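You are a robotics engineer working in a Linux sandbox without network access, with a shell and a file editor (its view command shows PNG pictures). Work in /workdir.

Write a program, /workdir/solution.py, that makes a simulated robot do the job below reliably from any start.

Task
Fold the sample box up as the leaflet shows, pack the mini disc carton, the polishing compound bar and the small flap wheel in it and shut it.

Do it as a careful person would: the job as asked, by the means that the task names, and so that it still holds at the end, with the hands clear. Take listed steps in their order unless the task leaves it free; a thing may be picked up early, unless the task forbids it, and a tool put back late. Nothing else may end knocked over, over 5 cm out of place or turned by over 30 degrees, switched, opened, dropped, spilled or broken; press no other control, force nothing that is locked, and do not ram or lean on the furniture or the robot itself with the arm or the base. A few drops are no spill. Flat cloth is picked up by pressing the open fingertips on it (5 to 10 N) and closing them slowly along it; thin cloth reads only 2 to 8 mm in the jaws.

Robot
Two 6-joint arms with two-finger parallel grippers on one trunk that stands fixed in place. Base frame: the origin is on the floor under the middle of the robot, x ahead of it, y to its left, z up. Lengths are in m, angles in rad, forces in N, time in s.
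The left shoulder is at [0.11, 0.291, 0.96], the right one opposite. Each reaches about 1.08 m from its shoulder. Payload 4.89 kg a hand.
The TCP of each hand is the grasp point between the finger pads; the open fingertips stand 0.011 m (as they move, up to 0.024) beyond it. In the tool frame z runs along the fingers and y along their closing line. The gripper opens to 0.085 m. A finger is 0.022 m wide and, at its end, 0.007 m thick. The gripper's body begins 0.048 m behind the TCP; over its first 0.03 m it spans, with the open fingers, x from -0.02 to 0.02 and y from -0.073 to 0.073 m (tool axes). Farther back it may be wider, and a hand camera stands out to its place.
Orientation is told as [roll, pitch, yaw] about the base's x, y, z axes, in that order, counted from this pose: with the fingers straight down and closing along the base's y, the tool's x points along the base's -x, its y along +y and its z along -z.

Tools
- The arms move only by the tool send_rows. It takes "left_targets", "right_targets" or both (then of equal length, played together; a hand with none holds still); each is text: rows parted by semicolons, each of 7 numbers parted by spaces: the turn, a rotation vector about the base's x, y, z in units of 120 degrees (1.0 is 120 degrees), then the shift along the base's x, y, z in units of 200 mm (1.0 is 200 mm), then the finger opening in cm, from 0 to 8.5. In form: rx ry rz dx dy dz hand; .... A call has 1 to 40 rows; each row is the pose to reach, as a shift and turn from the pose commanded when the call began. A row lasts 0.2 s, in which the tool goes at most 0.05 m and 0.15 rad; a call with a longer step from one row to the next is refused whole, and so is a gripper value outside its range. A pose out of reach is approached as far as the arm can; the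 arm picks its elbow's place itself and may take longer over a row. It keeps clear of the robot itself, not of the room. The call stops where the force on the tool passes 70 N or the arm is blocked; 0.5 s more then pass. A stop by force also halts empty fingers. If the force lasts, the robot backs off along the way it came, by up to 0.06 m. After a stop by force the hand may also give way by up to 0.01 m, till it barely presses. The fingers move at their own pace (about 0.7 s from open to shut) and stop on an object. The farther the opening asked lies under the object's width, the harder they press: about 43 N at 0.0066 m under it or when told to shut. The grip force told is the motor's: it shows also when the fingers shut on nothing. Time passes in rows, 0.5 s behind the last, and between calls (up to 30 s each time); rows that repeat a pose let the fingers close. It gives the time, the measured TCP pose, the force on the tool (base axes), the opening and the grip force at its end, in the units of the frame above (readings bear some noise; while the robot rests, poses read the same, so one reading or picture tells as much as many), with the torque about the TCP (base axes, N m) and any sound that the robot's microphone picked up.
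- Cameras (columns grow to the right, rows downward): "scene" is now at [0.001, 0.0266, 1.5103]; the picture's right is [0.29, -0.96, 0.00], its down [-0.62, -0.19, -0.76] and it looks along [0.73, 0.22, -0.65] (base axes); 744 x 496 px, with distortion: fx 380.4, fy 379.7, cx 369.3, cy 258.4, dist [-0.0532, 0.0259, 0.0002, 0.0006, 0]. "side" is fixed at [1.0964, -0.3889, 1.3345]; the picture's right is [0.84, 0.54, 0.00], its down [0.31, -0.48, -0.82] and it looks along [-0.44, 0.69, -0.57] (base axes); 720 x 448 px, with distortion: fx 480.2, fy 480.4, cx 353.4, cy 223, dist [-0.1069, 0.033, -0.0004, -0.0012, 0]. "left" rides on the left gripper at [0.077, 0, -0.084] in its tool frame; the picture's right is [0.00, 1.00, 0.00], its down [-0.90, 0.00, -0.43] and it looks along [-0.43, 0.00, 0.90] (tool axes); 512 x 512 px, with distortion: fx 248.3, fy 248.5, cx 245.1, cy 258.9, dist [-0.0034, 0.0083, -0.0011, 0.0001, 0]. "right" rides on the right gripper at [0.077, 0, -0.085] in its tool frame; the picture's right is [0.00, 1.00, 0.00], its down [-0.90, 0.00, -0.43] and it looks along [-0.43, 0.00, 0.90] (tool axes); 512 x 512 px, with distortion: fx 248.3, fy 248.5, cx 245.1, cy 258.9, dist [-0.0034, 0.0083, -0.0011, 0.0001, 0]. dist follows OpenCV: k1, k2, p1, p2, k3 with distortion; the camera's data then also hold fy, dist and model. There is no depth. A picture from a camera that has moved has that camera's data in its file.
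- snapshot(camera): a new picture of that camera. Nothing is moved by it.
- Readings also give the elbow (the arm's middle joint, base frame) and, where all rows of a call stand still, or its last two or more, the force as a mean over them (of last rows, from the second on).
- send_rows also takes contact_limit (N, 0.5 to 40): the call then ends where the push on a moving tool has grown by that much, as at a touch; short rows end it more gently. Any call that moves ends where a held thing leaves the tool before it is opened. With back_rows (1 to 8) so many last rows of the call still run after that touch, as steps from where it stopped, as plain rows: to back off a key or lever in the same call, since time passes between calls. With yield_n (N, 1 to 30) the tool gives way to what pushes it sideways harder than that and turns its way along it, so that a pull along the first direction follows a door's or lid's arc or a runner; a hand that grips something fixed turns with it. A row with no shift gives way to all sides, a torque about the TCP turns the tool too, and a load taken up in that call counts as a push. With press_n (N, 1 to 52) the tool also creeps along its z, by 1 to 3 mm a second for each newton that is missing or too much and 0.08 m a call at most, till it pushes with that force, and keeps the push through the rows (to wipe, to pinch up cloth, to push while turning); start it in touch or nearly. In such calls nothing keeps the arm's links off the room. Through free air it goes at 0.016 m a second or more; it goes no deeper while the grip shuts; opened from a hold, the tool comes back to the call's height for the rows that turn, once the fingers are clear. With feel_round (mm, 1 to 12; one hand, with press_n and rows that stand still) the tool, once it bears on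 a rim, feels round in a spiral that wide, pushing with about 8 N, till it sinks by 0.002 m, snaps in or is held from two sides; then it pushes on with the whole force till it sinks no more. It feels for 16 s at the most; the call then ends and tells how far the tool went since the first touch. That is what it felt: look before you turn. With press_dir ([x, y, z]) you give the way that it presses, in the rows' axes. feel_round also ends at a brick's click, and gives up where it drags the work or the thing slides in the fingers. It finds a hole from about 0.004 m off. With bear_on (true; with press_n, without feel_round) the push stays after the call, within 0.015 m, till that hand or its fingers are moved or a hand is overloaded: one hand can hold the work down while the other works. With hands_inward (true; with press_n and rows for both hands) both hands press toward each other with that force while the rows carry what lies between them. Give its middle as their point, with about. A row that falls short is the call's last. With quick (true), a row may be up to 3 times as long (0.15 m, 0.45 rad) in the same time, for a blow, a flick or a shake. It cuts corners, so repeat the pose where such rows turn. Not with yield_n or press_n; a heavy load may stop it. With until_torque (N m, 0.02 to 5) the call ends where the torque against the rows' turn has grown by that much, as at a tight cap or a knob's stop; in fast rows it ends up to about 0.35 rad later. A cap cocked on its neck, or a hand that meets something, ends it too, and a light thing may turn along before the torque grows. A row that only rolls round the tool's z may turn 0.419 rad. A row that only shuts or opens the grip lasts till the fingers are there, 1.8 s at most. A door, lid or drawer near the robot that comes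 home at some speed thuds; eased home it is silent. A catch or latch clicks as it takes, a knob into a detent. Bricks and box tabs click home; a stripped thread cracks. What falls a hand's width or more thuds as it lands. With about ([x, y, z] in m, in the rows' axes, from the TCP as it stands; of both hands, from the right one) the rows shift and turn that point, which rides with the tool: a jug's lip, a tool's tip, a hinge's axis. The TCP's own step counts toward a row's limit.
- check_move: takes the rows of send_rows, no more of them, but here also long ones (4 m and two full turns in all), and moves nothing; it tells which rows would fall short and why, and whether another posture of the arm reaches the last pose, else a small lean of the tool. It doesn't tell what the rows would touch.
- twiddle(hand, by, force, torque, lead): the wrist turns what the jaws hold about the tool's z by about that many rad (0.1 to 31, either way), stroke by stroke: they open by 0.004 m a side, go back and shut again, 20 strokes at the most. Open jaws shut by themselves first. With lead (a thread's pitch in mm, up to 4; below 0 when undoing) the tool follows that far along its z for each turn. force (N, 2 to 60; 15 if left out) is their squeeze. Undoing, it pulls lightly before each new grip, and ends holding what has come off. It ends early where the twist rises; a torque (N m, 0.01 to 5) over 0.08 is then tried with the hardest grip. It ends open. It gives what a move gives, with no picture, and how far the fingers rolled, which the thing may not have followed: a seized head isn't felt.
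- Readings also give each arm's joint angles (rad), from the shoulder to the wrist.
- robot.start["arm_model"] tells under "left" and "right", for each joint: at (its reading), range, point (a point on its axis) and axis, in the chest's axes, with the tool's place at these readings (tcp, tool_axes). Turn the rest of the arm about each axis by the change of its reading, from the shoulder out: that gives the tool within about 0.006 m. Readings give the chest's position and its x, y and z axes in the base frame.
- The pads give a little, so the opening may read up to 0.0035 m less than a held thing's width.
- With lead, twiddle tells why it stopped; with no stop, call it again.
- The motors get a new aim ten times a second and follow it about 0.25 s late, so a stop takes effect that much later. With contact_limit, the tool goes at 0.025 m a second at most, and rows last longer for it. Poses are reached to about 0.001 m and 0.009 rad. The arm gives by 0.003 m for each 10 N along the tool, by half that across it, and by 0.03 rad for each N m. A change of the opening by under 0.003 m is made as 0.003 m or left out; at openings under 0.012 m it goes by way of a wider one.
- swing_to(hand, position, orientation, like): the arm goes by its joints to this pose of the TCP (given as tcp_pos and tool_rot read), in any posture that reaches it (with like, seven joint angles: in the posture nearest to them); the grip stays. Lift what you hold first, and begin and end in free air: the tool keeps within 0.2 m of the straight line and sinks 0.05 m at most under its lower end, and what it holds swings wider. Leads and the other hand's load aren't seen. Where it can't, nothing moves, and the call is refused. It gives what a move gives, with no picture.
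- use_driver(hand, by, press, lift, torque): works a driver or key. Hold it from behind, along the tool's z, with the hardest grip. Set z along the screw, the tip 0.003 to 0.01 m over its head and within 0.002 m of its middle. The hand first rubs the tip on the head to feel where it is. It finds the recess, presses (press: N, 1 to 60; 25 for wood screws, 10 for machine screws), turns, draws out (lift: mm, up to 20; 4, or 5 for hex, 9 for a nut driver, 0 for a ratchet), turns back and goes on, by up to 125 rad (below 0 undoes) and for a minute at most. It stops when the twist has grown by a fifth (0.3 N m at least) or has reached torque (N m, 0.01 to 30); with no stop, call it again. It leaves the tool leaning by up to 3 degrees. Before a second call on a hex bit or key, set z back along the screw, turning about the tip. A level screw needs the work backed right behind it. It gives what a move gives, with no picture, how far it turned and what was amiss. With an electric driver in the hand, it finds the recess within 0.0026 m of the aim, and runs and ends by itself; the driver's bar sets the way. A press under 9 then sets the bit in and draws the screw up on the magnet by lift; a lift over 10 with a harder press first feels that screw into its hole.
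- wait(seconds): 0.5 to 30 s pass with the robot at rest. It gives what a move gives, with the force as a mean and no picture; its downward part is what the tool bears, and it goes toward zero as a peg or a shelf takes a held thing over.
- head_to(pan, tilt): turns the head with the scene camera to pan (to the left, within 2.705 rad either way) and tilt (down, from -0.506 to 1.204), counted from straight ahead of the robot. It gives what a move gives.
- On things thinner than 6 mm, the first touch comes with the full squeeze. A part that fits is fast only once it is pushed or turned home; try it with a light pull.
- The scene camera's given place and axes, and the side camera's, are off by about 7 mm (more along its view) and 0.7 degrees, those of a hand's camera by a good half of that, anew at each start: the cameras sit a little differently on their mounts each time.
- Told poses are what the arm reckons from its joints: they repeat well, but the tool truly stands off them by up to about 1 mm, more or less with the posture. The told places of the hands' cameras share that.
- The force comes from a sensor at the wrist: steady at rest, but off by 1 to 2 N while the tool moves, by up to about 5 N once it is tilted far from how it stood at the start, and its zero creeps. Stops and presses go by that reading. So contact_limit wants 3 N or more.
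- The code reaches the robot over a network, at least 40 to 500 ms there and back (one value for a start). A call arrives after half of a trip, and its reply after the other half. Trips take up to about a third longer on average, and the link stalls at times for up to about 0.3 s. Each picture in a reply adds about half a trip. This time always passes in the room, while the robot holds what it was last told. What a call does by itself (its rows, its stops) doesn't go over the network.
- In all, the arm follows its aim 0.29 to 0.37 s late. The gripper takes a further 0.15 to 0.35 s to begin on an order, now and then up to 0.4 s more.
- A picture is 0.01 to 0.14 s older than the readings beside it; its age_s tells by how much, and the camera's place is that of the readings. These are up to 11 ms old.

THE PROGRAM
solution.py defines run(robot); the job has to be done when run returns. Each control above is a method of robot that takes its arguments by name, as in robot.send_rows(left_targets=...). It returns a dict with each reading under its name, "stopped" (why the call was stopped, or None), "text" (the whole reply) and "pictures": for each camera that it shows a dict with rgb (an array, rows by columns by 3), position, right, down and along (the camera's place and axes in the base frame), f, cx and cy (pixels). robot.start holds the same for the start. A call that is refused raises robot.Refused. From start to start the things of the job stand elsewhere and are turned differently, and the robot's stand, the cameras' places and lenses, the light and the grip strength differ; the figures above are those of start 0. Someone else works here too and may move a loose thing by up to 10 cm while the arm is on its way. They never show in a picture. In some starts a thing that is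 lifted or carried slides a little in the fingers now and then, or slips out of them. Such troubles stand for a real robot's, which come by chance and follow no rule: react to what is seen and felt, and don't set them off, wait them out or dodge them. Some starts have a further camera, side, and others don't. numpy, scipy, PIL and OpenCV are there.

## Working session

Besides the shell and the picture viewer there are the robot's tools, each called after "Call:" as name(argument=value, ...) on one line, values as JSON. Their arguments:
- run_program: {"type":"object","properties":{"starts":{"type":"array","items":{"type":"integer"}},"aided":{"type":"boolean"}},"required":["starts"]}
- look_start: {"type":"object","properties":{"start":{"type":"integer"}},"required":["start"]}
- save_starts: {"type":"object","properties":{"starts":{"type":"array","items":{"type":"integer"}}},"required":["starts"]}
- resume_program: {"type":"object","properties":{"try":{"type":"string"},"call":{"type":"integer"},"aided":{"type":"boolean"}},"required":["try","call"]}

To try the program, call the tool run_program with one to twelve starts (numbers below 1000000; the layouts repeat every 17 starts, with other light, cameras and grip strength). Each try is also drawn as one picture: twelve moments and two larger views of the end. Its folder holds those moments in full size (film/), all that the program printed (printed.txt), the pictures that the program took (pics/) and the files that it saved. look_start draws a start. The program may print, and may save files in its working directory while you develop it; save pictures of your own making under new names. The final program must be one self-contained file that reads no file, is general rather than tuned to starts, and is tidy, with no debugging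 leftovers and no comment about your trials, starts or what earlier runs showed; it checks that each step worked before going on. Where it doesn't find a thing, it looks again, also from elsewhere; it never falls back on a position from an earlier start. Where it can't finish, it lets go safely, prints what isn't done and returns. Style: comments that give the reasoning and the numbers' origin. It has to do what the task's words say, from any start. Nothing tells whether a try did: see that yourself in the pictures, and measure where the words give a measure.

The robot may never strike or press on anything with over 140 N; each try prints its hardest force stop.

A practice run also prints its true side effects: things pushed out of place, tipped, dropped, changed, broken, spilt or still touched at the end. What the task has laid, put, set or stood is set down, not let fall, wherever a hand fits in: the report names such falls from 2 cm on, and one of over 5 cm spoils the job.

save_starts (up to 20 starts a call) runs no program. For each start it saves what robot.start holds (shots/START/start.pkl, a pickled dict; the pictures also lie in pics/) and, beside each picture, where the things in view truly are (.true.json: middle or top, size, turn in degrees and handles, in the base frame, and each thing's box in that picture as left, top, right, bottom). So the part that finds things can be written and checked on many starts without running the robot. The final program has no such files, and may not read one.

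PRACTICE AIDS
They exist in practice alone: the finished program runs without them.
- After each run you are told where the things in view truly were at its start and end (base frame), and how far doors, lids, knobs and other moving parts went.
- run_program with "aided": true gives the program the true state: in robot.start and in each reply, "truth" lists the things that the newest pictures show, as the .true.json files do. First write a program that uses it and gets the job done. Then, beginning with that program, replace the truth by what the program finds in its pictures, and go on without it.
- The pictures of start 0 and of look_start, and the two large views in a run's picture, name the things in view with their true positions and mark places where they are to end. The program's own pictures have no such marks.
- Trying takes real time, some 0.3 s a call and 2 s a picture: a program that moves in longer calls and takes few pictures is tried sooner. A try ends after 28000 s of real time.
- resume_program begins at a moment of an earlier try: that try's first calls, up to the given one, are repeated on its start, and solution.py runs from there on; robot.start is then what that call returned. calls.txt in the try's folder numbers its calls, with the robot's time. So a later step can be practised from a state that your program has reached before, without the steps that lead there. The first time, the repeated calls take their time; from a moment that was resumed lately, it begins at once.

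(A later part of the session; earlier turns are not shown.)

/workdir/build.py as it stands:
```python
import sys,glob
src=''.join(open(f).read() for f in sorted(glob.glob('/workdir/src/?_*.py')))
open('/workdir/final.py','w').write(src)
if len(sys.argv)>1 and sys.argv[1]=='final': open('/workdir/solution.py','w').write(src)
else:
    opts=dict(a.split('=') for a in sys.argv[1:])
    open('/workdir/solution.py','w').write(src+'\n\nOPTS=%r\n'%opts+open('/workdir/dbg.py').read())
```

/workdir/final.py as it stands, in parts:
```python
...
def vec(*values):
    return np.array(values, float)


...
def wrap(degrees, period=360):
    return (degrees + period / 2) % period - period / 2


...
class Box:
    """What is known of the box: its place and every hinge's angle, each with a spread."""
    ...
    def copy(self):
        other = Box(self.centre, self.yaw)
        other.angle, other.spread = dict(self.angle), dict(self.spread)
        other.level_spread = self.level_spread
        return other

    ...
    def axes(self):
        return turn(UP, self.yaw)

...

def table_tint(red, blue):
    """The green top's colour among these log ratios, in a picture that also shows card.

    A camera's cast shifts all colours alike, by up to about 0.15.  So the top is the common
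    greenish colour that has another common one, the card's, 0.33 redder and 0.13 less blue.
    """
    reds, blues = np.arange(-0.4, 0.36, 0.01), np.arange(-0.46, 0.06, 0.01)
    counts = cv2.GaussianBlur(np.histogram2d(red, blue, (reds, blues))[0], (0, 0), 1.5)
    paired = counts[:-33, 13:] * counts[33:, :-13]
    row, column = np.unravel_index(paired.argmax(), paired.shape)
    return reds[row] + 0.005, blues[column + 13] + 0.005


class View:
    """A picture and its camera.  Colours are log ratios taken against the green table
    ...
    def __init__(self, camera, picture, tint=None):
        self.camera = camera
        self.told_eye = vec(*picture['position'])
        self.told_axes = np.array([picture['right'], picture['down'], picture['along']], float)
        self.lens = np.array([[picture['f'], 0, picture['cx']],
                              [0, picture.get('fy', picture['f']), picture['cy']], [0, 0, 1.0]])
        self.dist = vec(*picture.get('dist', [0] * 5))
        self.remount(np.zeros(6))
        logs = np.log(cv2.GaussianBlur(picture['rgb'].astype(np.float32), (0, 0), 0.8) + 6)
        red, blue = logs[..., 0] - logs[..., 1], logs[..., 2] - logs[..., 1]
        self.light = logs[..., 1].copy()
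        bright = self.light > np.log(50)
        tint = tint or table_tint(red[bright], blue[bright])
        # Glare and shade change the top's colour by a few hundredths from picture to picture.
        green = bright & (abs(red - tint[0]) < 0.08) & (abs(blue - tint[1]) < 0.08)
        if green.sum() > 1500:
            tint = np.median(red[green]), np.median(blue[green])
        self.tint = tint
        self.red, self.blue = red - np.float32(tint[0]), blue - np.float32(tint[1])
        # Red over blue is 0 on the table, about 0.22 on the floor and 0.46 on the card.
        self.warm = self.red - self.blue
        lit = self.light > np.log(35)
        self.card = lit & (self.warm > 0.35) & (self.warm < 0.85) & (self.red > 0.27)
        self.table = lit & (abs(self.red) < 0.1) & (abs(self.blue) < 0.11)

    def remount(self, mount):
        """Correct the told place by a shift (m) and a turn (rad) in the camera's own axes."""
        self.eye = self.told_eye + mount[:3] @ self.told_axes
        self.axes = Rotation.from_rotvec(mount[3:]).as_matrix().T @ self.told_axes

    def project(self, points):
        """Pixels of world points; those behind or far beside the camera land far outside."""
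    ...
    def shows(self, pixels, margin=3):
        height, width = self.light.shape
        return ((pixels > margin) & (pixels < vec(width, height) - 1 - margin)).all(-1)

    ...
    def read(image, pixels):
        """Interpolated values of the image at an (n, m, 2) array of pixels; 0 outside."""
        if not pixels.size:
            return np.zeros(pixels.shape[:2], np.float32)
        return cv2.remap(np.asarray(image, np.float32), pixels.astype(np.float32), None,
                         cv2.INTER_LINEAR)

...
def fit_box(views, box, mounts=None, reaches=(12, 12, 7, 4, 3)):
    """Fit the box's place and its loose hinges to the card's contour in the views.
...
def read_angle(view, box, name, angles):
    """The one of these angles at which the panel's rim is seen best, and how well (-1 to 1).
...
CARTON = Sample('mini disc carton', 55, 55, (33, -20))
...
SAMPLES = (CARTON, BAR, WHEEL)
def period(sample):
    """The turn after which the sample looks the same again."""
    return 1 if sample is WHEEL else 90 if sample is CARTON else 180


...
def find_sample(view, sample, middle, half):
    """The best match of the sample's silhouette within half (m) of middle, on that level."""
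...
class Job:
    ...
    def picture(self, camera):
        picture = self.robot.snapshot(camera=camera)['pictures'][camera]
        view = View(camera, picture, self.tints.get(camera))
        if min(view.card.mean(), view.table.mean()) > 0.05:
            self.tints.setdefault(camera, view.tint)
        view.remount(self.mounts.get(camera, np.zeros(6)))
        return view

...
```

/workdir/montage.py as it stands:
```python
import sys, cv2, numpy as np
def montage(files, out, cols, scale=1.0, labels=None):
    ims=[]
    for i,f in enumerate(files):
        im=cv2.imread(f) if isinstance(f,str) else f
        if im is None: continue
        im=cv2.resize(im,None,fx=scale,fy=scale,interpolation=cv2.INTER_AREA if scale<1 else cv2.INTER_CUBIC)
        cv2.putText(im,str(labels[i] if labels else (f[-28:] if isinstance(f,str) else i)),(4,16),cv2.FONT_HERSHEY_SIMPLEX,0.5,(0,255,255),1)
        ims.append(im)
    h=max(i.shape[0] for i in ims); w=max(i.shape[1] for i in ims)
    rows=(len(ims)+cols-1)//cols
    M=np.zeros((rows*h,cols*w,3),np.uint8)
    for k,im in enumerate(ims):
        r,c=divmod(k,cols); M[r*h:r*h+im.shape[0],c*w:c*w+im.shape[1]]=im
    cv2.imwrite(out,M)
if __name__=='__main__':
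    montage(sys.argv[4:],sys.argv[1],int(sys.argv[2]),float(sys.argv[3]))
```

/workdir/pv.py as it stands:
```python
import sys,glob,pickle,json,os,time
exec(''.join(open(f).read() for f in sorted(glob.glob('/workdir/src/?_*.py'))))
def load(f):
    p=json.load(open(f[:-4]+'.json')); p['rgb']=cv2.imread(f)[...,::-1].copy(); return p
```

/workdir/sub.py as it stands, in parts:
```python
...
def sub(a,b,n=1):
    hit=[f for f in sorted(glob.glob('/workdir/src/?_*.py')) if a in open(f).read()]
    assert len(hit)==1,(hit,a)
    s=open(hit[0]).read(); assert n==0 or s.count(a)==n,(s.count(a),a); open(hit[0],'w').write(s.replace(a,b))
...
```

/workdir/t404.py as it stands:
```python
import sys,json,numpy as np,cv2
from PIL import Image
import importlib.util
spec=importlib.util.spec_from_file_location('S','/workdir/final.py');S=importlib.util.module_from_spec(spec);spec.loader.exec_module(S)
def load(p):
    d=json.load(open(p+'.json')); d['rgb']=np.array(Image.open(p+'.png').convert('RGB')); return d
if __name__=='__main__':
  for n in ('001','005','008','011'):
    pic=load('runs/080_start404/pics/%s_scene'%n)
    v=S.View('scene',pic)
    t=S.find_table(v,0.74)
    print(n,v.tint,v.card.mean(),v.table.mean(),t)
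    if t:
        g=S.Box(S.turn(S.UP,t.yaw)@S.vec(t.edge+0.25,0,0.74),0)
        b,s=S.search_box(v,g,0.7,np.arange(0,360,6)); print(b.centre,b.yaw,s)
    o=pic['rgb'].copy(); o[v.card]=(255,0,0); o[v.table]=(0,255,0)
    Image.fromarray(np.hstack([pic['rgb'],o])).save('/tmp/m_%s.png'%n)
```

View /tmp/m.png

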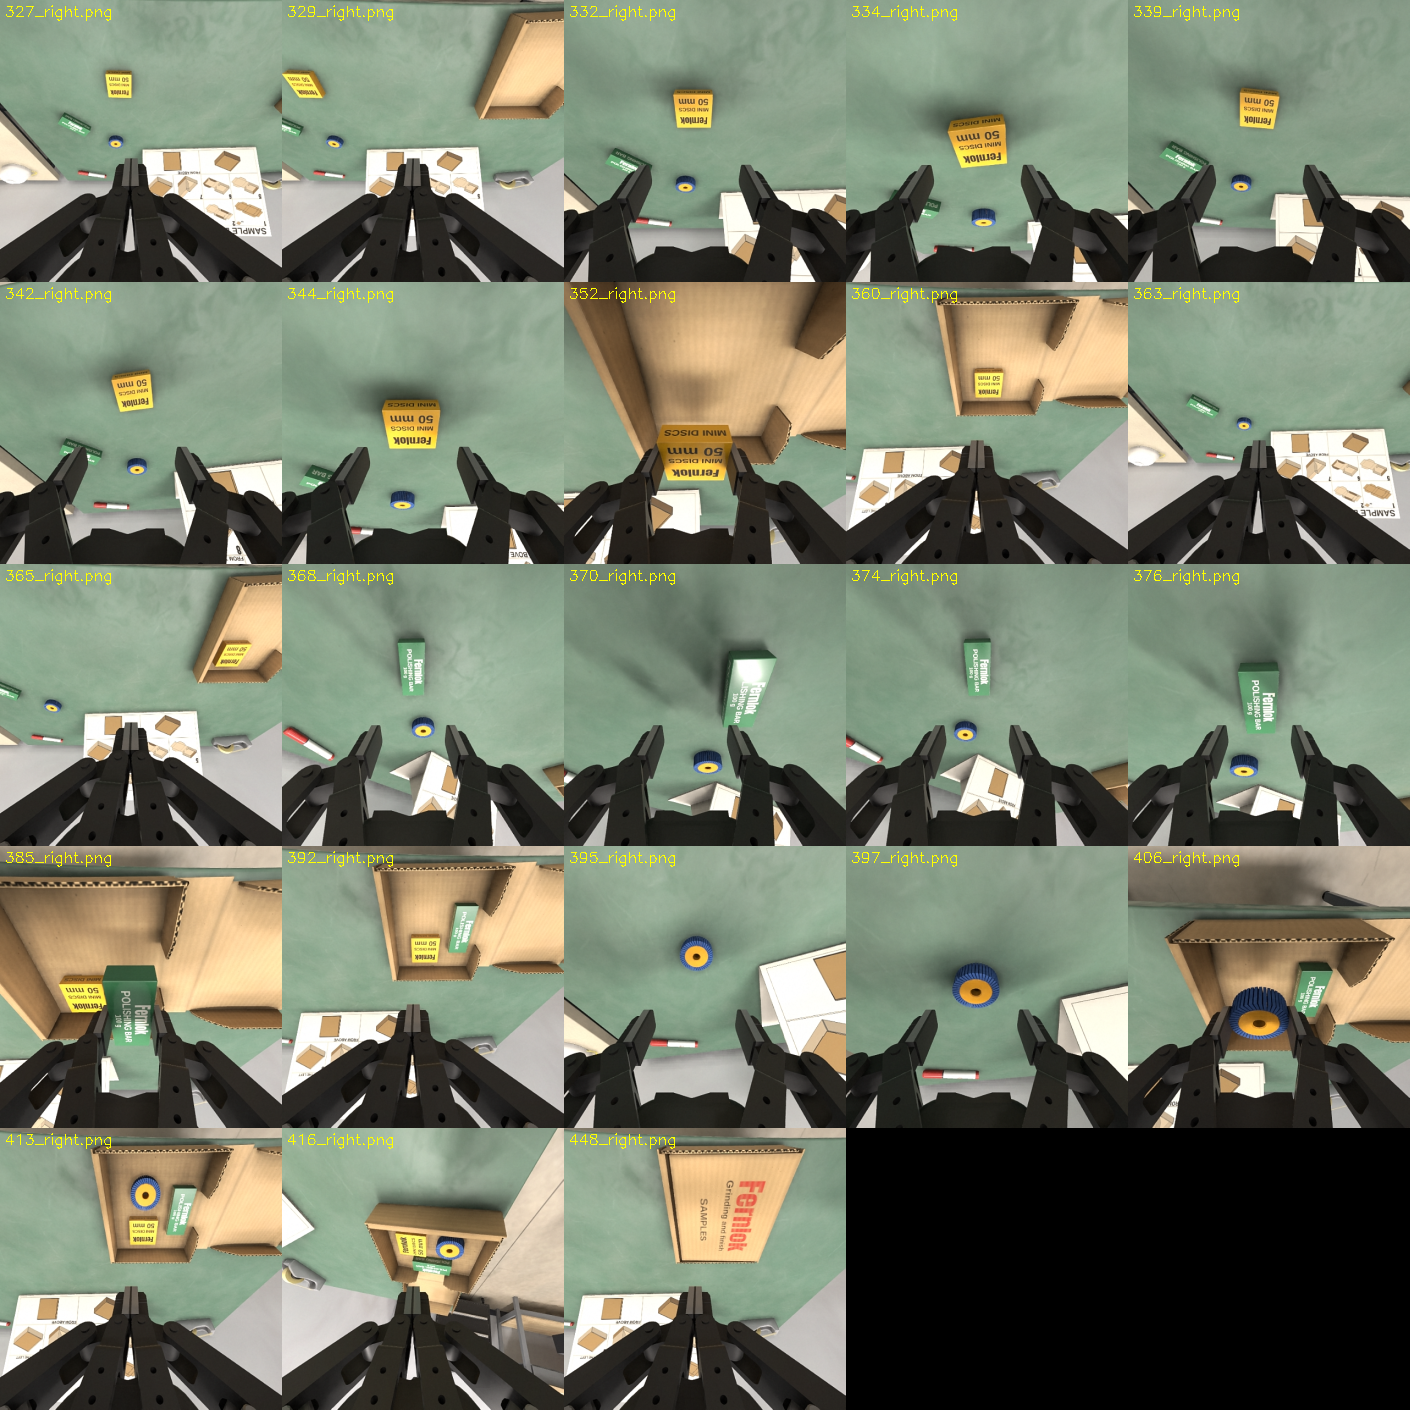

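```bash
cd /workdir && cat > t406.py <<'EOF'
exec(open('pv.py').read())
np.set_printoptions(precision=2,suppress=True)
P='runs/080_start406/pics/%d_right.png'
for n,(x,y) in ((360,(257,185)),(392,(262,190)),(413,(260,190)),(365,(420,165)),(332,(235,200)),(327,(217,155))):
    p=load(P%n); v=View('right',p)
    r=p['rgb'][y-14:y+14,x-14:x+14].reshape(-1,3); s=np.s_[y-14:y+14,x-14:x+14]
    print(n,'tint',np.array(v.tint),'rgb',np.percentile(r,75,axis=0),'red',np.percentile(v.red[s],[10,50,90]),'blue',np.percentile(v.blue[s],[10,50,90]),'warm',np.percentile(v.warm[s],[10,50,90]),
      'score',round(find_sample(v,CARTON,vec(0.715,0.107,0.7427) if n>350 else vec(.712,-.376,.74),0.04).score,2))
EOF
python3 t406.py; for s in 405 406; do echo; awk '{print $1,$2,$4}' runs/080_start$s/calls.txt | grep wait | tr '\n' ';'; done; cat dbg.py | head -80
```

```text
360 tint [-0.15 -0.15] rgb [255. 253. 121.] red [0.16 0.19 0.29] blue [-0.7  -0.61 -0.44] warm [0.69 0.81 0.91] score 0.29
392 tint [-0.15 -0.15] rgb [255. 254. 119.] red [0.15 0.2  0.3 ] blue [-0.7 -0.6 -0.4] warm [0.66 0.8  0.89] score 0.21
413 tint [-0.15 -0.15] rgb [255. 255. 121.] red [0.15 0.2  0.31] blue [-0.69 -0.6  -0.38] warm [0.66 0.8  0.89] score 0.28
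365 tint [-0.15 -0.15] rgb [255. 253. 112.] red [0.15 0.23 0.35] blue [-0.71 -0.65 -0.47] warm [0.77 0.85 0.99] score 0.55
332 tint [-0.14 -0.14] rgb [255. 222.  90.] red [0.25 0.36 0.41] blue [-0.84 -0.73 -0.53] warm [0.88 1.07 1.17] score 0.61
327 tint [-0.14 -0.14] rgb [255.   248.   116.25] red [0.17 0.22 0.34] blue [-0.73 -0.62 -0.43] warm [0.72 0.84 0.93] score 0.24

68 154.2 wait;90 209.5 wait;106 250.4 wait;115 278.1 wait;134 325.6 wait;150 369.0 wait;178 425.6 wait;220 517.0 wait;261 611.5 wait;275 646.2 wait;355 797.5 wait;371 844.7 wait;
81 213.7 wait;103 278.4 wait;119 325.9 wait;128 358.5 wait;147 414.5 wait;163 464.2 wait;191 533.5 wait;233 642.3 wait;255 707.0 wait;269 747.0 wait;371 970.1 wait;387 1024.7 wait;import sys,pickle,time,traceback,os
sys.path.insert(0,'/workdir')
import lib as _lib
def _n(name): return name.replace('near','left').replace('far','right').replace(' wing',' lid wing') if name!='flap' else 'lid flap'
class _Count:
    def __init__(s,r): s.r=r; s.start=r.start; s.Refused=r.Refused; s.calls=0; s.truth=_lib.truth(r.start); s.t=0; s.note=''; s.pic=None
    def __getattr__(s,n):
        f=getattr(s.r,n)
        def g(**k):
            s.calls+=1; x=f(**k); s.truth=_lib.truth(x) or s.truth; s.t=x.get('t',s.t)
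            st=x.get('stopped'); far=[q for q in x if 'out of reach' in q]
            if st and 'as was asked' not in st: _log('STOP',st[:160])
            if far: _log('SHORT',far[0][:30],str(x[far[0]])[:120])
            for l in x.get('text','').split('\n'):
                if l.startswith('heard'): _log(l[:80])
            if n=='snapshot': s.pic=x['pictures'][k['camera']]; s.pics.append(s.pic)
            return x
        return g
_J=None; _F=None; _DATA=[]
def _log(*a):
    print('#%d %.0fs'%(_J.robot.calls+int(OPTS.get('base',0)),_J.robot.t),*a,file=_F,flush=True)
def _true():
    T=_J.robot.truth
    if 'sample box' not in T: return None
    A=[(0,0)];B=[T['sample box']['centre'][:2]]
    for n,v in _lib.PIV.items():
        if n in T and (n in('back wall','left side','right side','front wall') or 'lid' in n and all(k in T and abs(T[k]['now'])<2 for k in('back wall','lid'))): A.append(v);B.append(T[n]['pivot'][:2])
    if len(A)<3: return None
    A=np.array(A)/1000;B=np.array(B);a=A-A.mean(0);b=B-B.mean(0)
    y=np.degrees(np.arctan2((a[:,0]*b[:,1]-a[:,1]*b[:,0]).sum(),(a*b).sum()))
    box=Box(np.r_[B.mean(0)-turn(UP,y)[:2,:2]@A.mean(0),0.74],y)
    for n in HINGES: box.angle[n]=T[_n(n)]['now'] if _n(n) in T else np.nan
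    return box
def _state():
    t=_true(); b=_J.box
    if not t or not b: return ''
    return 'err %s %.1f y%.1f | '%(np.round(t.local(b.centre),1).tolist(),wrap(b.yaw-t.yaw),wrap(t.yaw-(_J.table.yaw if _J.table else 0)))+' '.join('%s=%.0f'%(_AB.get(n) or ''.join(w[0] for w in n.split()),a) for n,a in t.angle.items() if abs(a)>1.5 and abs(a-_LAST.get(n,0))>1.5 and not _LAST.__setitem__(n,a))
_LAST={}; _IN=[0]
_AB={'front wall':'A','wall top':'B','inner wall':'C','lid':'lid','flap':'flap'}
def _brief(x):
    if isinstance(x,(Sample,Fold)): return x.name
    if isinstance(x,Found): return 'F(%s %.0f %.2f)'%(np.round(_J.box.local(x.centre)[:2]).tolist(),wrap(x.yaw-_J.box.yaw),x.score)
    if isinstance(x,Grasp): return 'G(%s %s %.0f)'%(x.hand,x.lean,np.degrees(np.arcsin(x.pose.axes[2,1])))
    if isinstance(x,Hold): return '%s%s'%(x.hand[0],x.point[:2])
    if isinstance(x,(float,np.floating)): return '%.4g'%x
    return str(x) if isinstance(x,(str,int,bool,np.bool_)) else ''
def _wrap(name):
    f=getattr(Job,name)
    def g(s,*a,**k):
        before=s.box.copy() if s.box else None; s.robot.pics=getattr(s.robot,'pics',[]); n0=len(s.robot.pics); t0=time.process_time(); c0=s.robot.calls
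        _IN[0]+=name=='measure'; r=f(s,*a,**k); extra=''; _IN[0]-=name=='measure'
        if name=='look' and _IN[0]: return r
        for p in s.robot.pics[n0:] if name in KEEP and not (name=='look' and _IN[0]) else ():
            t=_true()
            _DATA.append(dict(tag=name,args=[_brief(x) for x in a],call=s.robot.calls,pic={**p,'rgb':cv2.imencode('.png',np.ascontiguousarray(p['rgb']))[1]},box=before and dict(vars(before)),true=t and dict(vars(t)),mounts=dict(s.mounts),tints=dict(s.tints),things=s.robot.truth))
        if name=='spot' and r and a[1].name in s.robot.truth:
            t=s.robot.truth[a[1].name]; extra='d %s %.0f z%.3f tilt%s'%(np.round((r.centre-t['centre'])[:2]*1000).tolist(),wrap(r.yaw-t['yaw'],period(a[1])),t['centre'][2],t['tilt'])
        if name in('pick','put'): extra='w %s gf %s'%([s.arms.opening(h) for h in(LEFT,RIGHT)],[s.arms.state[h+'_gripper_force'] for h in(LEFT,RIGHT)])
        if name=='hold':
            if s.robot.calls==c0: return r
            h=a[0].hand; extra='z%.1f'%(s.where(h)[2]+(TIP_CORNERS@s.arms.aim[h].axes.T)[:,2].min()-a[0].point[2])
        if name=='measure_table': extra='%.1f %.3f %.2f'%tuple(s.table)
        _log(name,*filter(None,map(_brief,a)),'->',_brief(r),extra,_state(),'cpu%.1f'%(time.process_time()-t0) if time.process_time()-t0>2.5 else '')
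        return r
    setattr(Job,name,g)
KEEP=('look','measure','overview','calibrate','spot','survey','find_blank')
for _name in KEEP+('measure_table','drag','hold','touch','lift_edge','overfold','raise_front','tuck_front','pick','put','rake','raise_lid','tuck_lid'):
    if hasattr(Job,_name): _wrap(_name)
_w=Arms.wait
def _wait(s,t):
    _w(s,t); _log('  dwell',[np.round(s.force(h)@_J.box.axes).tolist() for h in(LEFT,RIGHT)],_state())
Arms.wait=_wait
_run=run
def run(robot):
    global _J,_F,STEPS
    _F=open('log.txt','w'); robot=_Count(robot); robot.pics=[]; first=int(OPTS.get('first',0))
    init=Job.__init__
    def make(s,r):
        global _J
        _J=s; init(s,r)
```

```bash
cd /workdir && cat > expo.py <<'EOF'
exec(open('pv.py').read())
np.set_printoptions(precision=2,suppress=True,linewidth=160)
rows=[]
for d in sorted(glob.glob('shots/*'),key=lambda s:int(s[6:])):
  for cam in ('left','right'):
    pic=load(d+'/pics/000_%s.png'%cam); v=View(cam,pic)
    if v.table.mean()>0.05:
        g=pic['rgb'][...,1][v.table]; c=pic['rgb'][...,0][v.card]
        rows.append([int(d[6:]),cam=='right',np.median(g),np.percentile(g,90),np.percentile(c,75) if len(c)>3000 else 0,*v.tint])
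rows=np.array(rows); print(len(rows)); print(np.percentile(rows[:,2:],[0,3,25,50,75,97,100],axis=0))
print(rows[np.argsort(-rows[:,2])][:8]); print(rows[rows[:,0]==406]); print(rows[np.argsort(-rows[:,4])][:8])
# in the runs: table's green and clipped share of card, per run and camera
out=[]
for d in sorted(glob.glob('runs/080_*')+glob.glob('runs/079_*')+glob.glob('runs/064_*')):
  for cam in ('left','right'):
    fs=sorted(glob.glob(d+'/pics/*_%s.png'%cam))[1::6]; G=[];C=[]
    for f in fs:
        p=load(f); v=View(cam,p)
        if v.table.mean()>0.05: G.append(np.median(p['rgb'][...,1][v.table])); C.append((p['rgb'][...,0][v.warm>0.25]>250).mean())
    if G: out.append((np.median(G),np.max(G),round(np.median(C),2),round(np.max(C),2),d,cam))
for o in sorted(out)[-8:]+sorted(out)[:3]: print(o)
EOF
python3 expo.py; ls runs/*/data.pkl | wc -l; cat ts.py | head -40
```

```text
194
[[ 81.    89.   145.    -0.29  -0.23]
 [109.79 117.79 175.    -0.25  -0.19]
 [119.25 128.   195.    -0.22  -0.15]
 [128.   139.   208.    -0.2   -0.13]
 [139.   150.   222.    -0.18  -0.11]
 [158.21 166.21 250.    -0.14  -0.06]
 [174.   189.   255.    -0.04  -0.04]]
[[228.     0.   174.   185.   250.    -0.23  -0.1 ]
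 [406.     1.   173.   189.   255.    -0.16  -0.15]
 [218.     0.   165.   180.   255.    -0.16  -0.2 ]
 [217.     0.   162.   175.   255.    -0.19  -0.13]
 [205.     1.   159.   175.   250.    -0.22  -0.11]
 [  1.     0.   159.   166.   247.    -0.17  -0.11]
 [251.     1.   158.   166.   254.    -0.2   -0.15]
 [224.     0.   156.   166.   239.    -0.2   -0.13]]
[[406.     0.   137.   145.   214.    -0.21  -0.13]
 [406.     1.   173.   189.   255.    -0.16  -0.15]]
[[213.     1.   154.   167.   255.    -0.18  -0.15]
 [217.     0.   162.   175.   255.    -0.19  -0.13]
 [218.     0.   165.   180.   255.    -0.16  -0.2 ]
 [406.     1.   173.   189.   255.    -0.16  -0.15]
 [251.     1.   158.   166.   254.    -0.2   -0.15]
 [250.     1.   144.   163.   250.    -0.14  -0.17]
 [228.     0.   174.   185.   250.    -0.23  -0.1 ]
 [205.     1.   159.   175.   250.    -0.22  -0.11]]
(np.float64(144.5), np.float64(155.0), np.float64(0.0), np.float64(0.46), 'runs/079_start305', 'right')
(np.float64(146.0), np.float64(161.0), np.float64(0.0), np.float64(0.28), 'runs/080_start400', 'left')
(np.float64(147.5), np.float64(150.0), np.float64(0.0), np.float64(0.0), 'runs/079_start305', 'left')
(np.float64(149.0), np.float64(157.0), np.float64(0.0), np.float64(0.0), 'runs/080_start406', 'left')
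(np.float64(153.0), np.float64(158.0), np.float64(0.02), np.float64(0.16), 'runs/080_start400', 'right')
(np.float64(154.5), np.float64(166.0), np.float64(0.02), np.float64(0.21), 'runs/064_start103', 'right')
(np.float64(157.0), np.float64(161.0), np.float64(0.01), np.float64(0.07), 'runs/064_start103', 'left')
(np.float64(167.0), np.float64(179.0), np.float64(0.22), np.float64(0.45), 'runs/080_start406', 'right')
(np.float64(109.0), np.float64(116.0), np.float64(0.0), np.float64(0.0), 'runs/079_start301', 'right')
(np.float64(110.0), np.float64(118.0), np.float64(0.0), np.float64(0.0), 'runs/079_start301', 'left')
(np.float64(110.5), np.float64(119.0), np.float64(0.0), np.float64(0.0), 'runs/079_start303', 'right')
57
from tm import *
import glob
for r in sys.argv[1:]:
    D=pickle.load(open('runs/%s/data.pkl'%r,'rb')); out=[]
    for i,d in enumerate(D):
        if d['tag'] not in('spot','survey','spotpic'): continue
        if 'left' not in d['args']: d['args']=d['args']+['right']
        v,b=load(d)
        for S in SAMPLES:
            if S.name not in d['things'] or (d['tag']=='spot' and S.name not in d['args']): continue
            t=d['things'][S.name]; c=vec(*t['centre'][:2],b.centre[2]+(0.0027 if t['centre'][2]>0.7515 else 0))
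            if not v.shows(v.project(c),20): continue
            f=find_sample(v,S,c+vec(0.05,-0.04,0)*(1 if d['tag']=='spot' else 3),0.14 if d['tag']=='spot' else 0.36)
            out.append('%d%s%s %.2f(%.0f,%.0f,%.0f)'%(d['call'],d['tag'][1],S.name[0],f.score,*((f.centre-c)[:2]*1000),wrap(f.yaw-t['yaw'],period(S))))
    print(r,' '.join(out))
```

```bash
cd /workdir && cat tm.py; nproc; ls -d runs/*/data.pkl | tail -40 | tr '\n' ' '
```

```text
import sys,pickle,time
from final import *
def load(d):
    p=dict(d['pic']); p['rgb']=cv2.imdecode(p['rgb'],1)
    cam=[a for a in d['args'] if a in('left','right')]; cam=cam[0] if cam else 'left'
    v=View(cam,p,*d['tints'].get(cam,())); v.remount(d['mounts'][cam])
    b=Box((0,0,0),0); vars(b).update(d['box']); b=b.copy(); return v,b
if __name__=='__main__':
  for r in sys.argv[1:]:
    D=pickle.load(open('runs/%s/data.pkl'%r,'rb')); last=dict.fromkeys(HINGES,0)
    for i,d in enumerate(D):
        if d['true']: last.update({k:a for k,a in d['true']['angle'].items() if a==a})
        if d['tag']!='look': continue
        v,b=load(d); b.angle.update(last); b,ag=fit_box([v],b); out=[]
        for n in HINGES:
            if not n.endswith(('side','ear','wing','flap')): continue
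            free=(RIMS[n][0]-PANELS[n].hinge)@PANELS[n].outward>8
            e=visible_edges(v,b,{n:free})
            if len(e.pixel)==0 or (v.read(v.warm>0.33,(e.pixel-3*e.across)[:,None])>0.5).sum()<0.4*free.sum(): continue
            t=time.time(); a,s=read_angle(v,b,n,np.arange(-45 if n.endswith('ear') else 0,125,1.5))
            out.append('%s %.0f>%.0f(%.2f)'%(''.join(w[0] for w in n.split()),last[n],a,s))
        print(i,'%.2f'%ag,' '.join(out))
    print(time.time()-t)
2
runs/059_start24/data.pkl runs/059_start3/data.pkl runs/059_start6/data.pkl runs/060_start10/data.pkl runs/061_start10/data.pkl runs/061_start11/data.pkl runs/061_start12/data.pkl runs/061_start14/data.pkl runs/061_start15/data.pkl runs/061_start16/data.pkl runs/061_start19/data.pkl runs/061_start30/data.pkl runs/061_start4/data.pkl runs/061_start5/data.pkl runs/061_start8/data.pkl runs/061_start9/data.pkl runs/062_start30/data.pkl runs/063_start30/data.pkl runs/069_start106/data.pkl runs/070_start106/data.pkl runs/071_start106/data.pkl runs/072_start106/data.pkl runs/073_start106/data.pkl runs/074_start106/data.pkl runs/075_start106/data.pkl runs/076_start106/data.pkl runs/077_start106/data.pkl runs/078_start106/data.pkl runs/079_start106/data.pkl runs/079_start111/data.pkl runs/079_start112/data.pkl runs/079_start300/data.pkl runs/079_start301/data.pkl runs/079_start302/data.pkl runs/079_start303/data.pkl runs/079_start304/data.pkl runs/079_start305/data.pkl runs/079_start306/data.pkl runs/079_start313/data.pkl runs/079_start316/data.pkl 
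```

```bash
cd /workdir && cat sub.py && cp final.py old_final.py && python3 - <<'EOF'
from sub import *
sub('''def table_tint(red, blue):
    """The green top's colour among these log ratios, in a picture that also shows card.

    A camera's cast shifts all colours alike, by up to about 0.15.  So the top is the common
    greenish colour that has another common one, the card's, 0.33 redder and 0.13 less blue.
    """
    reds, blues = np.arange(-0.4, 0.36, 0.01), np.arange(-0.46, 0.06, 0.01)
    counts = cv2.GaussianBlur(np.histogram2d(red, blue, (reds, blues))[0], (0, 0), 1.5)
    paired = counts[:-33, 13:] * counts[33:, :-13]
    row, column = np.unravel_index(paired.argmax(), paired.shape)
    return reds[row] + 0.005, blues[column + 13] + 0.005
''','''def table_tint(red, blue, light):
    """The green top's colour among these log ratios, in a picture that also shows card.

    A camera's cast shifts all colours alike, by up to about 0.15.  So the top is the common
    greenish colour that has another common one, the card's, 0.33 redder, 0.13 less blue and
    0.3 lighter.  The arms' blue caps and a grey wall differ in hue alike, but not in lightness.
    """
    reds, blues = np.arange(-0.42, 0.42, 0.01), np.arange(-0.48, -0.015, 0.01)
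    counts = np.histogramdd((red, blue, light), (reds, blues, np.arange(4.1, 5.7, 0.1)))[0]
    counts = cv2.GaussianBlur(counts, (0, 0), 1.5)
    paired = (counts[:-33, 13:, :-3] * counts[33:, :-13, 3:]).sum(2)
    row, column = np.unravel_index(paired.argmax(), paired.shape)
    return reds[row] + 0.005, blues[column + 13] + 0.005
''')
sub('''        logs = np.log(cv2.GaussianBlur(picture['rgb'].astype(np.float32), (0, 0), 0.8) + 6)
''','''        rgb = cv2.GaussianBlur(picture['rgb'].astype(np.float32), (0, 0), 0.8)
        logs = np.log(rgb + 6)
''')
sub('table_tint(red[bright], blue[bright])','table_tint(red[bright], blue[bright], self.light[bright])')
sub('''        # Red over blue is 0 on the table''','''        # In a bright picture red clips first.  What also lacks blue is card or a yellow
        # thing, and so is at least as red as the card.
        clipped = (rgb[..., 0] > 245) & (self.blue < -0.07)
        self.red[clipped] = np.maximum(self.red[clipped], 0.34)
        # Red over blue is 0 on the table''')
EOF
python3 build.py final
cat > tint3.py <<'EOF'
import final as N, old_final as O, glob, json, numpy as np, cv2
from t404 import load
def cast(p,r,b,g=0):
    q=dict(p); q['rgb']=np.clip(p['rgb']*np.exp([r+g,g,b+g]),0,255).astype(np.uint8); return q
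bad={'old':0,'new':0}; n=0
files=[d+'/pics/000_scene' for d in sorted(glob.glob('shots/*'))]+['runs/080_start404/pics/%s_scene'%k for k in('005','011')]
for d in sorted(glob.glob('runs/080_*')+glob.glob('runs/079_*')):
    for cam in('left','right'):
        files+=[f[:-4] for f in sorted(glob.glob(d+'/pics/*_%s.png'%cam))[1:2]]
for f in files:
    p=load(f); t0=np.array(N.View('x',p).tint); o=np.array(O.View('x',p).tint)
    if abs(t0-o).max()>0.02: print('differs',f,t0,o)
    # push the table's colour to extremes of the cast and of the exposure
    for R,B,G in ((0,-0.28,0),(-0.05,-0.31,0),(-0.38,-0.01,0),(-0.2,-0.13,.3),(-0.2,-0.13,-.45),(-0.3,-0.25,0),(-0.02,-0.02,0)):
        q=cast(p,R-t0[0],B-t0[1],G); n+=1
        for k,M in(('old',O),('new',N)):
            t=np.array(M.View('x',q).tint)
            if abs(t-(R,B)).max()>0.045:
                bad[k]+=1
                if k=='new': print(f,(R,B,G),np.round(t,2))
print(n,bad)
EOF
time python3 tint3.py
```

```text
import glob
def sub(a,b,n=1):
    hit=[f for f in sorted(glob.glob('/workdir/src/?_*.py')) if a in open(f).read()]
    assert len(hit)==1,(hit,a)
    s=open(hit[0]).read(); assert n==0 or s.count(a)==n,(s.count(a),a); open(hit[0],'w').write(s.replace(a,b))
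def between(a,z,b):
    "replace from a up to (not including) z"
    hit=[f for f in sorted(glob.glob('/workdir/src/?_*.py')) if a in open(f).read()]
    assert len(hit)==1,(hit,a)
    s=open(hit[0]).read(); assert s.count(a)==1,a; i=s.index(a); k=s.index(z,i+1) if z else len(s); open(hit[0],'w').write(s[:i]+b+s[k:])
shots/1/pics/000_scene (-0.05, -0.31, 0) [-0.17 -0.03]
shots/10/pics/000_scene (-0.05, -0.31, 0) [-0.19 -0.02]
shots/15/pics/000_scene (-0.05, -0.31, 0) [-0.17 -0.02]
shots/200/pics/000_scene (-0.05, -0.31, 0) [-0.17 -0.02]
shots/210/pics/000_scene (-0.05, -0.31, 0) [-0.16 -0.03]
shots/221/pics/000_scene (-0.05, -0.31, 0) [-0.18 -0.02]
shots/223/pics/000_scene (-0.05, -0.31, 0) [-0.19 -0.02]
shots/229/pics/000_scene (-0.05, -0.31, 0) [-0.17 -0.03]
shots/238/pics/000_scene (-0.05, -0.31, 0) [-0.19 -0.03]
shots/240/pics/000_scene (0, -0.28, 0) [-0.14  0.  ]
shots/240/pics/000_scene (-0.05, -0.31, 0) [-0.19 -0.02]
shots/241/pics/000_scene (0, -0.28, 0) [-0.14  0.01]
shots/241/pics/000_scene (-0.05, -0.31, 0) [-0.19 -0.02]
shots/246/pics/000_scene (-0.05, -0.31, 0) [-0.19 -0.02]
shots/248/pics/000_scene (-0.05, -0.31, 0) [-0.18 -0.03]
shots/250/pics/000_scene (0, -0.28, 0) [-0.12 -0.02]
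shots/250/pics/000_scene (-0.05, -0.31, 0) [-0.17 -0.04]
shots/255/pics/000_scene (-0.05, -0.31, 0) [-0.17 -0.03]
shots/256/pics/000_scene (-0.05, -0.31, 0) [-0.19 -0.03]
shots/257/pics/000_scene (-0.05, -0.31, 0) [-0.19 -0.02]
differs shots/404/pics/000_scene [-0.03490591 -0.25147772] [-0.14240217  0.04454327]
shots/406/pics/000_scene (-0.05, -0.31, 0) [-0.17 -0.02]
shots/5/pics/000_scene (-0.05, -0.31, 0) [-0.17 -0.03]
shots/511/pics/000_scene (-0.05, -0.31, 0) [-0.17 -0.02]
shots/513/pics/000_scene (-0.05, -0.31, 0) [-0.16 -0.03]
shots/9/pics/000_scene (-0.05, -0.31, 0) [-0.19 -0.02]
differs runs/080_start404/pics/005_scene [-0.03443575 -0.25087833] [-0.13851023  0.04346323]
differs runs/080_start404/pics/011_scene [-0.03160667 -0.2542467 ] [-0.13215208  0.04037189]
1015 {'old': 296, 'new': 25}
real	1m30.790s
user	1m12.454s
sys	0m18.490s
```

```bash
cd /workdir && python3 - <<'EOF'
from sub import *
sub("paired = (counts[:-33, 13:, :-3] * counts[33:, :-13, 3:]).sum(2)","paired = np.minimum(counts[:-33, 13:, :-3], counts[33:, :-13, 3:]).sum(2)")
EOF
python3 build.py final; sed -i "s/for k,M in(('old',O),('new',N))/for k,M in(('new',N),)/" tint3.py; python3 tint3.py
```

```text
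shots/10/pics/000_scene (-0.05, -0.31, 0) [-0.19 -0.02]
shots/208/pics/000_scene (-0.05, -0.31, 0) [-0.18 -0.02]
shots/223/pics/000_scene (-0.05, -0.31, 0) [-0.19 -0.02]
shots/238/pics/000_scene (-0.05, -0.31, 0) [-0.19 -0.03]
shots/240/pics/000_scene (0, -0.28, 0) [-0.14  0.  ]
shots/240/pics/000_scene (-0.05, -0.31, 0) [-0.19 -0.02]
shots/241/pics/000_scene (0, -0.28, 0) [-0.14  0.01]
shots/241/pics/000_scene (-0.05, -0.31, 0) [-0.19 -0.02]
shots/250/pics/000_scene (-0.05, -0.31, 0) [-0.17 -0.04]
shots/256/pics/000_scene (-0.05, -0.31, 0) [-0.19 -0.03]
shots/257/pics/000_scene (-0.05, -0.31, 0) [-0.19 -0.02]
differs shots/404/pics/000_scene [-0.03480387 -0.25148916] [-0.14240217  0.04454327]
differs runs/080_start404/pics/005_scene [-0.03431797 -0.2509179 ] [-0.13851023  0.04346323]
differs runs/080_start404/pics/011_scene [-0.03143477 -0.2542801 ] [-0.13215208  0.04037189]
1015 {'old': 0, 'new': 11}
```

```bash
cd /workdir && cat > ts2.py <<'EOF'
import sys,pickle,glob,numpy as np,cv2
import final as N, old_final as O
def view(M,d,level):
    p=dict(d['pic']); rgb=cv2.imdecode(p['rgb'],1); cam='right'
    p['rgb']=rgb; v=M.View(cam,p,d['tints'].get(cam))
    if level:
        g=np.median(rgb[...,1][v.table]) if v.table.mean()>0.02 else 130
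        p['rgb']=np.clip(rgb*(level/g),0,255).astype(np.uint8); v=M.View(cam,p,d['tints'].get(cam))
    v.remount(d['mounts'][cam]); return v
res={}
for r in sorted(glob.glob('runs/079_*'))[int(sys.argv[1])::2]:
    D=pickle.load(open(r+'/data.pkl','rb'))
    for d in D:
        if d['tag'] not in('spot','survey'): continue
        for level in (0,85,170,195):
          for k,M in (('old',O),('new',N)):
            if k=='old' and level in(85,): continue
            v=view(M,d,level)
            for S in M.SAMPLES:
                if S.name not in d['things'] or (d['tag']=='spot' and S.name not in d['args']): continue
                t=d['things'][S.name]; ins=t['centre'][2]>0.7515; c=M.vec(*t['centre'][:2],0.74+0.0027*ins)
                if not v.shows(v.project(c),25): continue
                f=M.find_sample(v,S,c+M.vec(0.03,-0.02,0),0.1)
                res.setdefault((S.name[:6],level,k),[]).append((f.score,np.linalg.norm((f.centre-c)[:2])*1000,abs(M.wrap(f.yaw-t['yaw'],M.period(S))),r[-3:],d['call']))
pickle.dump(res,open('/tmp/res%s.pkl'%sys.argv[1],'wb'))
EOF
(OMP_NUM_THREADS=1 python3 ts2.py 0 & OMP_NUM_THREADS=1 python3 ts2.py 1; wait); cat > ts3.py <<'EOF'
import pickle,numpy as np
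a,b=(pickle.load(open('/tmp/res%d.pkl'%i,'rb')) for i in(0,1))
for k in sorted(a):
    L=a[k]+b[k]; s=np.array([l[:3] for l in L]); ok=s[:,0]>0.45
    print(k,len(L),'miss',(~ok).sum(),'score',np.round(np.percentile(s[:,0],[0,5,50]),2),'err',np.round(np.percentile(s[ok,1],[50,95,100]),1) if ok.any() else '','yaw',np.round(np.percentile(s[ok,2],[95,100])) if ok.any() else '')
EOF
python3 ts3.py
```

```text
('mini d', 0, 'new') 13 miss 0 score [0.75 0.8  0.88] err [1.6 2.5 2.5] yaw [4. 7.]
('mini d', 0, 'old') 13 miss 0 score [0.74 0.8  0.88] err [1.6 2.5 2.5] yaw [4. 7.]
('mini d', 85, 'new') 13 miss 0 score [0.73 0.79 0.87] err [1.6 2.5 2.5] yaw [4. 7.]
('mini d', 170, 'new') 13 miss 0 score [0.63 0.72 0.85] err [1.6 2.8 3.2] yaw [5. 7.]
('mini d', 170, 'old') 13 miss 1 score [0.32 0.4  0.62] err [4.2 5.5 5.7] yaw [ 9. 10.]
('mini d', 195, 'new') 13 miss 0 score [0.47 0.58 0.85] err [1.5 2.6 3.2] yaw [4. 4.]
('mini d', 195, 'old') 13 miss 4 score [0.18 0.27 0.47] err [4.5 6.  6.5] yaw [10. 10.]
('polish', 0, 'new') 16 miss 2 score [0.23 0.27 0.89] err [1.8 2.8 3.4] yaw [2. 3.]
('polish', 0, 'old') 16 miss 2 score [0.23 0.27 0.89] err [1.8 2.8 3.4] yaw [2. 3.]
('polish', 85, 'new') 16 miss 2 score [0.22 0.26 0.89] err [1.9 2.8 3.4] yaw [2. 3.]
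('polish', 170, 'new') 16 miss 2 score [0.24 0.28 0.89] err [1.8 2.8 3.4] yaw [2. 3.]
('polish', 170, 'old') 16 miss 2 score [0.24 0.28 0.89] err [1.8 2.8 3.4] yaw [2. 3.]
('polish', 195, 'new') 16 miss 2 score [0.22 0.28 0.89] err [1.9 2.8 3.4] yaw [3. 3.]
('polish', 195, 'old') 16 miss 2 score [0.22 0.28 0.89] err [1.9 2.8 3.4] yaw [3. 3.]
('small ', 0, 'new') 16 miss 0 score [0.78 0.79 0.89] err [1.  4.1 4.1] yaw [0. 0.]
('small ', 0, 'old') 16 miss 0 score [0.78 0.79 0.89] err [1.  4.1 4.1] yaw [0. 0.]
('small ', 85, 'new') 16 miss 0 score [0.77 0.79 0.89] err [1.  4.1 4.1] yaw [0. 0.]
('small ', 170, 'new') 16 miss 0 score [0.75 0.77 0.89] err [1.3 4.1 4.1] yaw [0. 0.]
('small ', 170, 'old') 16 miss 0 score [0.49 0.52 0.62] err [1.8 3.7 4. ] yaw [0. 0.]
('small ', 195, 'new') 16 miss 0 score [0.76 0.76 0.89] err [1.3 4.1 4.1] yaw [0. 0.]
('small ', 195, 'old') 16 miss 0 score [0.45 0.48 0.53] err [1.9 3.8 4.3] yaw [0. 0.]
```

```bash
cd /workdir && python3 t406.py && python3 t404.py && cat > ts4.py <<'EOF'
import sys,pickle,glob,numpy as np,cv2
import final as N, old_final as O
from t404 import load
res={}
runs=sorted(glob.glob('runs/080_*'))[int(sys.argv[1])::2]
for r in runs:
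    fs=sorted(glob.glob(r+'/pics/*_right.png'))
    if len(fs)<20: continue
    tint=N.View('right',load(fs[1][:-4])).tint
    for f in fs[-14:]:
        p=load(f[:-4]); v0=O.View('right',p,tint); g=np.median(p['rgb'][...,1][v0.table]) if v0.table.mean()>0.02 else 130
        c=v0.eye+v0.axes[2]*(0.741-v0.eye[2])/v0.axes[2,2]
        base={S:O.find_sample(v0,O.SAMPLES[i],c,0.14) for i,S in enumerate(N.SAMPLES)}
        for level in (0,190):
            q=dict(p,rgb=np.clip(p['rgb']*(level/g if level else 1),0,255).astype(np.uint8)); v=N.View('right',q,tint)
            for S in N.SAMPLES:
                a,b=base[S],N.find_sample(v,S,c,0.14); d=np.linalg.norm(a.centre-b.centre)*1000
                if (a.score>0.45)!=(b.score>0.45) or a.score>0.45 and d>4: print(f[5:],level,S.name[:6],'%.2f -> %.2f d %.0f'%(a.score,b.score,d),flush=True)
EOF
time (OMP_NUM_THREADS=1 python3 ts4.py 0 & OMP_NUM_THREADS=1 python3 ts4.py 1; wait)
```

```text
360 tint [-0.15 -0.15] rgb [255. 253. 121.] red [0.18 0.28 0.34] blue [-0.7  -0.61 -0.44] warm [0.69 0.88 1.04] score 0.85
392 tint [-0.15 -0.15] rgb [255. 254. 119.] red [0.2  0.3  0.34] blue [-0.7 -0.6 -0.4] warm [0.67 0.87 1.03] score 0.83
413 tint [-0.15 -0.15] rgb [255. 255. 121.] red [0.2  0.29 0.34] blue [-0.69 -0.6  -0.38] warm [0.66 0.87 1.03] score 0.83
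365 tint [-0.15 -0.15] rgb [255. 253. 112.] red [0.23 0.34 0.35] blue [-0.71 -0.65 -0.47] warm [0.77 0.96 1.04] score 0.9
332 tint [-0.14 -0.14] rgb [255. 222.  90.] red [0.33 0.36 0.41] blue [-0.84 -0.73 -0.53] warm [0.88 1.09 1.19] score 0.89
327 tint [-0.14 -0.14] rgb [255.   248.   116.25] red [0.2  0.31 0.34] blue [-0.73 -0.62 -0.43] warm [0.72 0.9  1.06] score 0.84
001 (np.float32(-0.03502655), np.float32(-0.25145912)) 0.04460956468955948 0.12485908775580992 Table(yaw=np.float64(0.0), edge=np.float64(0.5549999999999999), left_end=inf)
[ 0.725 -0.075  0.74 ] 0 0.8850158452987671
005 (np.float32(-0.03431797), np.float32(-0.2509179)) 0.047381742108914326 0.12682372962192162 Table(yaw=np.float64(0.0), edge=np.float64(0.5549999999999999), left_end=inf)
[ 0.725 -0.075  0.74 ] 0 0.8890430927276611
008 (np.float32(-0.03432083), np.float32(-0.2511785)) 0.04733296479361776 0.12681560006937218 Table(yaw=np.float64(0.0), edge=np.float64(0.5549999999999999), left_end=inf)
[ 0.725 -0.075  0.74 ] 0 0.8894938826560974
011 (np.float32(-0.031434774), np.float32(-0.2542801)) 0.06389828303850156 0.08390240201179328 Table(yaw=np.float64(0.0), edge=np.float64(0.5499999999999999), left_end=inf)
[ 0.72 -0.07  0.74] 0 0.7889993190765381
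080_start401/pics/205_right.png 190 mini d 0.44 -> 0.48 d 0
080_start400/pics/360_right.png 190 mini d 0.67 -> 0.67 d 50
080_start406/pics/370_right.png 190 polish 0.78 -> 0.52 d 10
080_start406/pics/392_right.png 0 mini d 0.20 -> 0.82 d 1
080_start406/pics/392_right.png 190 mini d 0.20 -> 0.82 d 1
080_start406/pics/413_right.png 0 mini d 0.23 -> 0.84 d 2
080_start406/pics/413_right.png 190 mini d 0.23 -> 0.81 d 2
080_start406/pics/416_right.png 0 mini d 0.24 -> 0.64 d 87
080_start406/pics/416_right.png 190 mini d 0.24 -> 0.65 d 87
080_start411/pics/346_right.png 190 mini d 0.67 -> 0.67 d 64
080_start410/pics/393_right.png 190 small  0.45 -> 0.45 d 0
real	1m22.541s
user	2m31.934s
sys	0m0.788s
```

```bash
cd /workdir && cat > ts5.py <<'EOF'
import sys,pickle,glob,numpy as np,cv2
import final as N, old_final as O
def view(M,d,level,cam):
    p=dict(d['pic']); rgb=cv2.imdecode(p['rgb'],1)
    p['rgb']=rgb; v=M.View(cam,p,d['tints'].get(cam))
    if level:
        g=np.median(rgb[...,1][v.table]) if v.table.mean()>0.02 else 130
        p['rgb']=np.clip(rgb*(level/g),0,255).astype(np.uint8); v=M.View(cam,p,d['tints'].get(cam))
    v.remount(d['mounts'][cam]); return v
res={}
for r in sorted(glob.glob('runs/079_*'))[int(sys.argv[1])::4]:
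    D=pickle.load(open(r+'/data.pkl','rb'))
    for d in D:
        if d['tag'] not in('look','measure'): continue
        cam=d['args'][0]; ref=None
        for k,M,level in (('old',O,0),('new',N,0),('old',O,190),('new',N,175),('new',N,190),('new',N,85)):
            v=view(M,d,level,cam); b=M.Box((0,0,0),0); vars(b).update(d['box']); b=b.copy()
            b,ag=M.fit_box([v],b); ang=0
            if d['tag']=='measure':
                ang,sc=M.read_angle(v,b,d['args'][1],np.arange(-45 if 'ear' in d['args'][1] else 0,120,1.5)); ang=ang if sc>0.15 else -99
            ref=ref or (b,ang)
            res.setdefault((k,level),[]).append((ag,np.linalg.norm(b.centre-ref[0].centre)*1000,abs(b.yaw-ref[0].yaw),abs(ang-ref[1])))
for k,L in res.items():
    s=np.array(L); print(k,len(s),'agree',np.round(np.percentile(s[:,0],[0,5,50]),2),'mm',np.round(np.percentile(s[:,1],[50,95,100]),1),'yaw',np.round(s[:,2].max(),1),'angle',np.sort(s[:,3])[-3:])
EOF
time (OMP_NUM_THREADS=1 python3 ts5.py 0 >/tmp/a & OMP_NUM_THREADS=1 python3 ts5.py 1 >/tmp/b; wait); cat /tmp/a /tmp/b
```

```text
('old', 0) 126 agree [0.69 0.8  0.97] mm [0. 0. 0.] yaw 0.0 angle [0. 0. 0.]
('new', 0) 126 agree [0.69 0.8  0.97] mm [0.  0.  0.1] yaw 0.0 angle [0. 0. 0.]
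('old', 190) 126 agree [0.74 0.83 0.97] mm [0.2 1.6 2.8] yaw 0.7 angle [1.5 1.5 3. ]
('new', 175) 126 agree [0.7  0.83 0.97] mm [0.1 0.4 1.3] yaw 0.1 angle [0.  1.5 1.5]
('new', 190) 126 agree [0.75 0.82 0.96] mm [0.1 1.1 1.7] yaw 0.4 angle [0.  0.  1.5]
('new', 85) 126 agree [0.68 0.85 0.97] mm [0.  0.1 0.1] yaw 0.1 angle [0. 0. 0.]
('old', 0) 129 agree [0.48 0.77 0.96] mm [0. 0. 0.] yaw 0.0 angle [0. 0. 0.]
('new', 0) 129 agree [0.48 0.77 0.96] mm [0. 0. 0.] yaw 0.0 angle [0. 0. 0.]
('old', 190) 129 agree [0.68 0.78 0.96] mm [0.2 1.4 2.9] yaw 0.9 angle [0.  0.  1.5]
('new', 175) 129 agree [0.52 0.83 0.96] mm [0.1 0.5 1.2] yaw 0.4 angle [1.5 1.5 1.5]
('new', 190) 129 agree [0.53 0.73 0.94] mm [0.2 1.2 3.3] yaw 0.8 angle [1.5 1.5 3. ]
('new', 85) 129 agree [0.48 0.79 0.96] mm [0.  0.1 0.2] yaw 0.1 angle [0.  0.  1.5]
real	3m0.355s
user	5m49.495s
sys	0m2.435s
```

```bash
cd /workdir && python3 montage.py /tmp/m.png 4 0.6 runs/080_start400/pics/360_right.png runs/080_start411/pics/346_right.png runs/080_start401/pics/205_right.png runs/080_start410/pics/393_right.png
```

```text
(no output)
```

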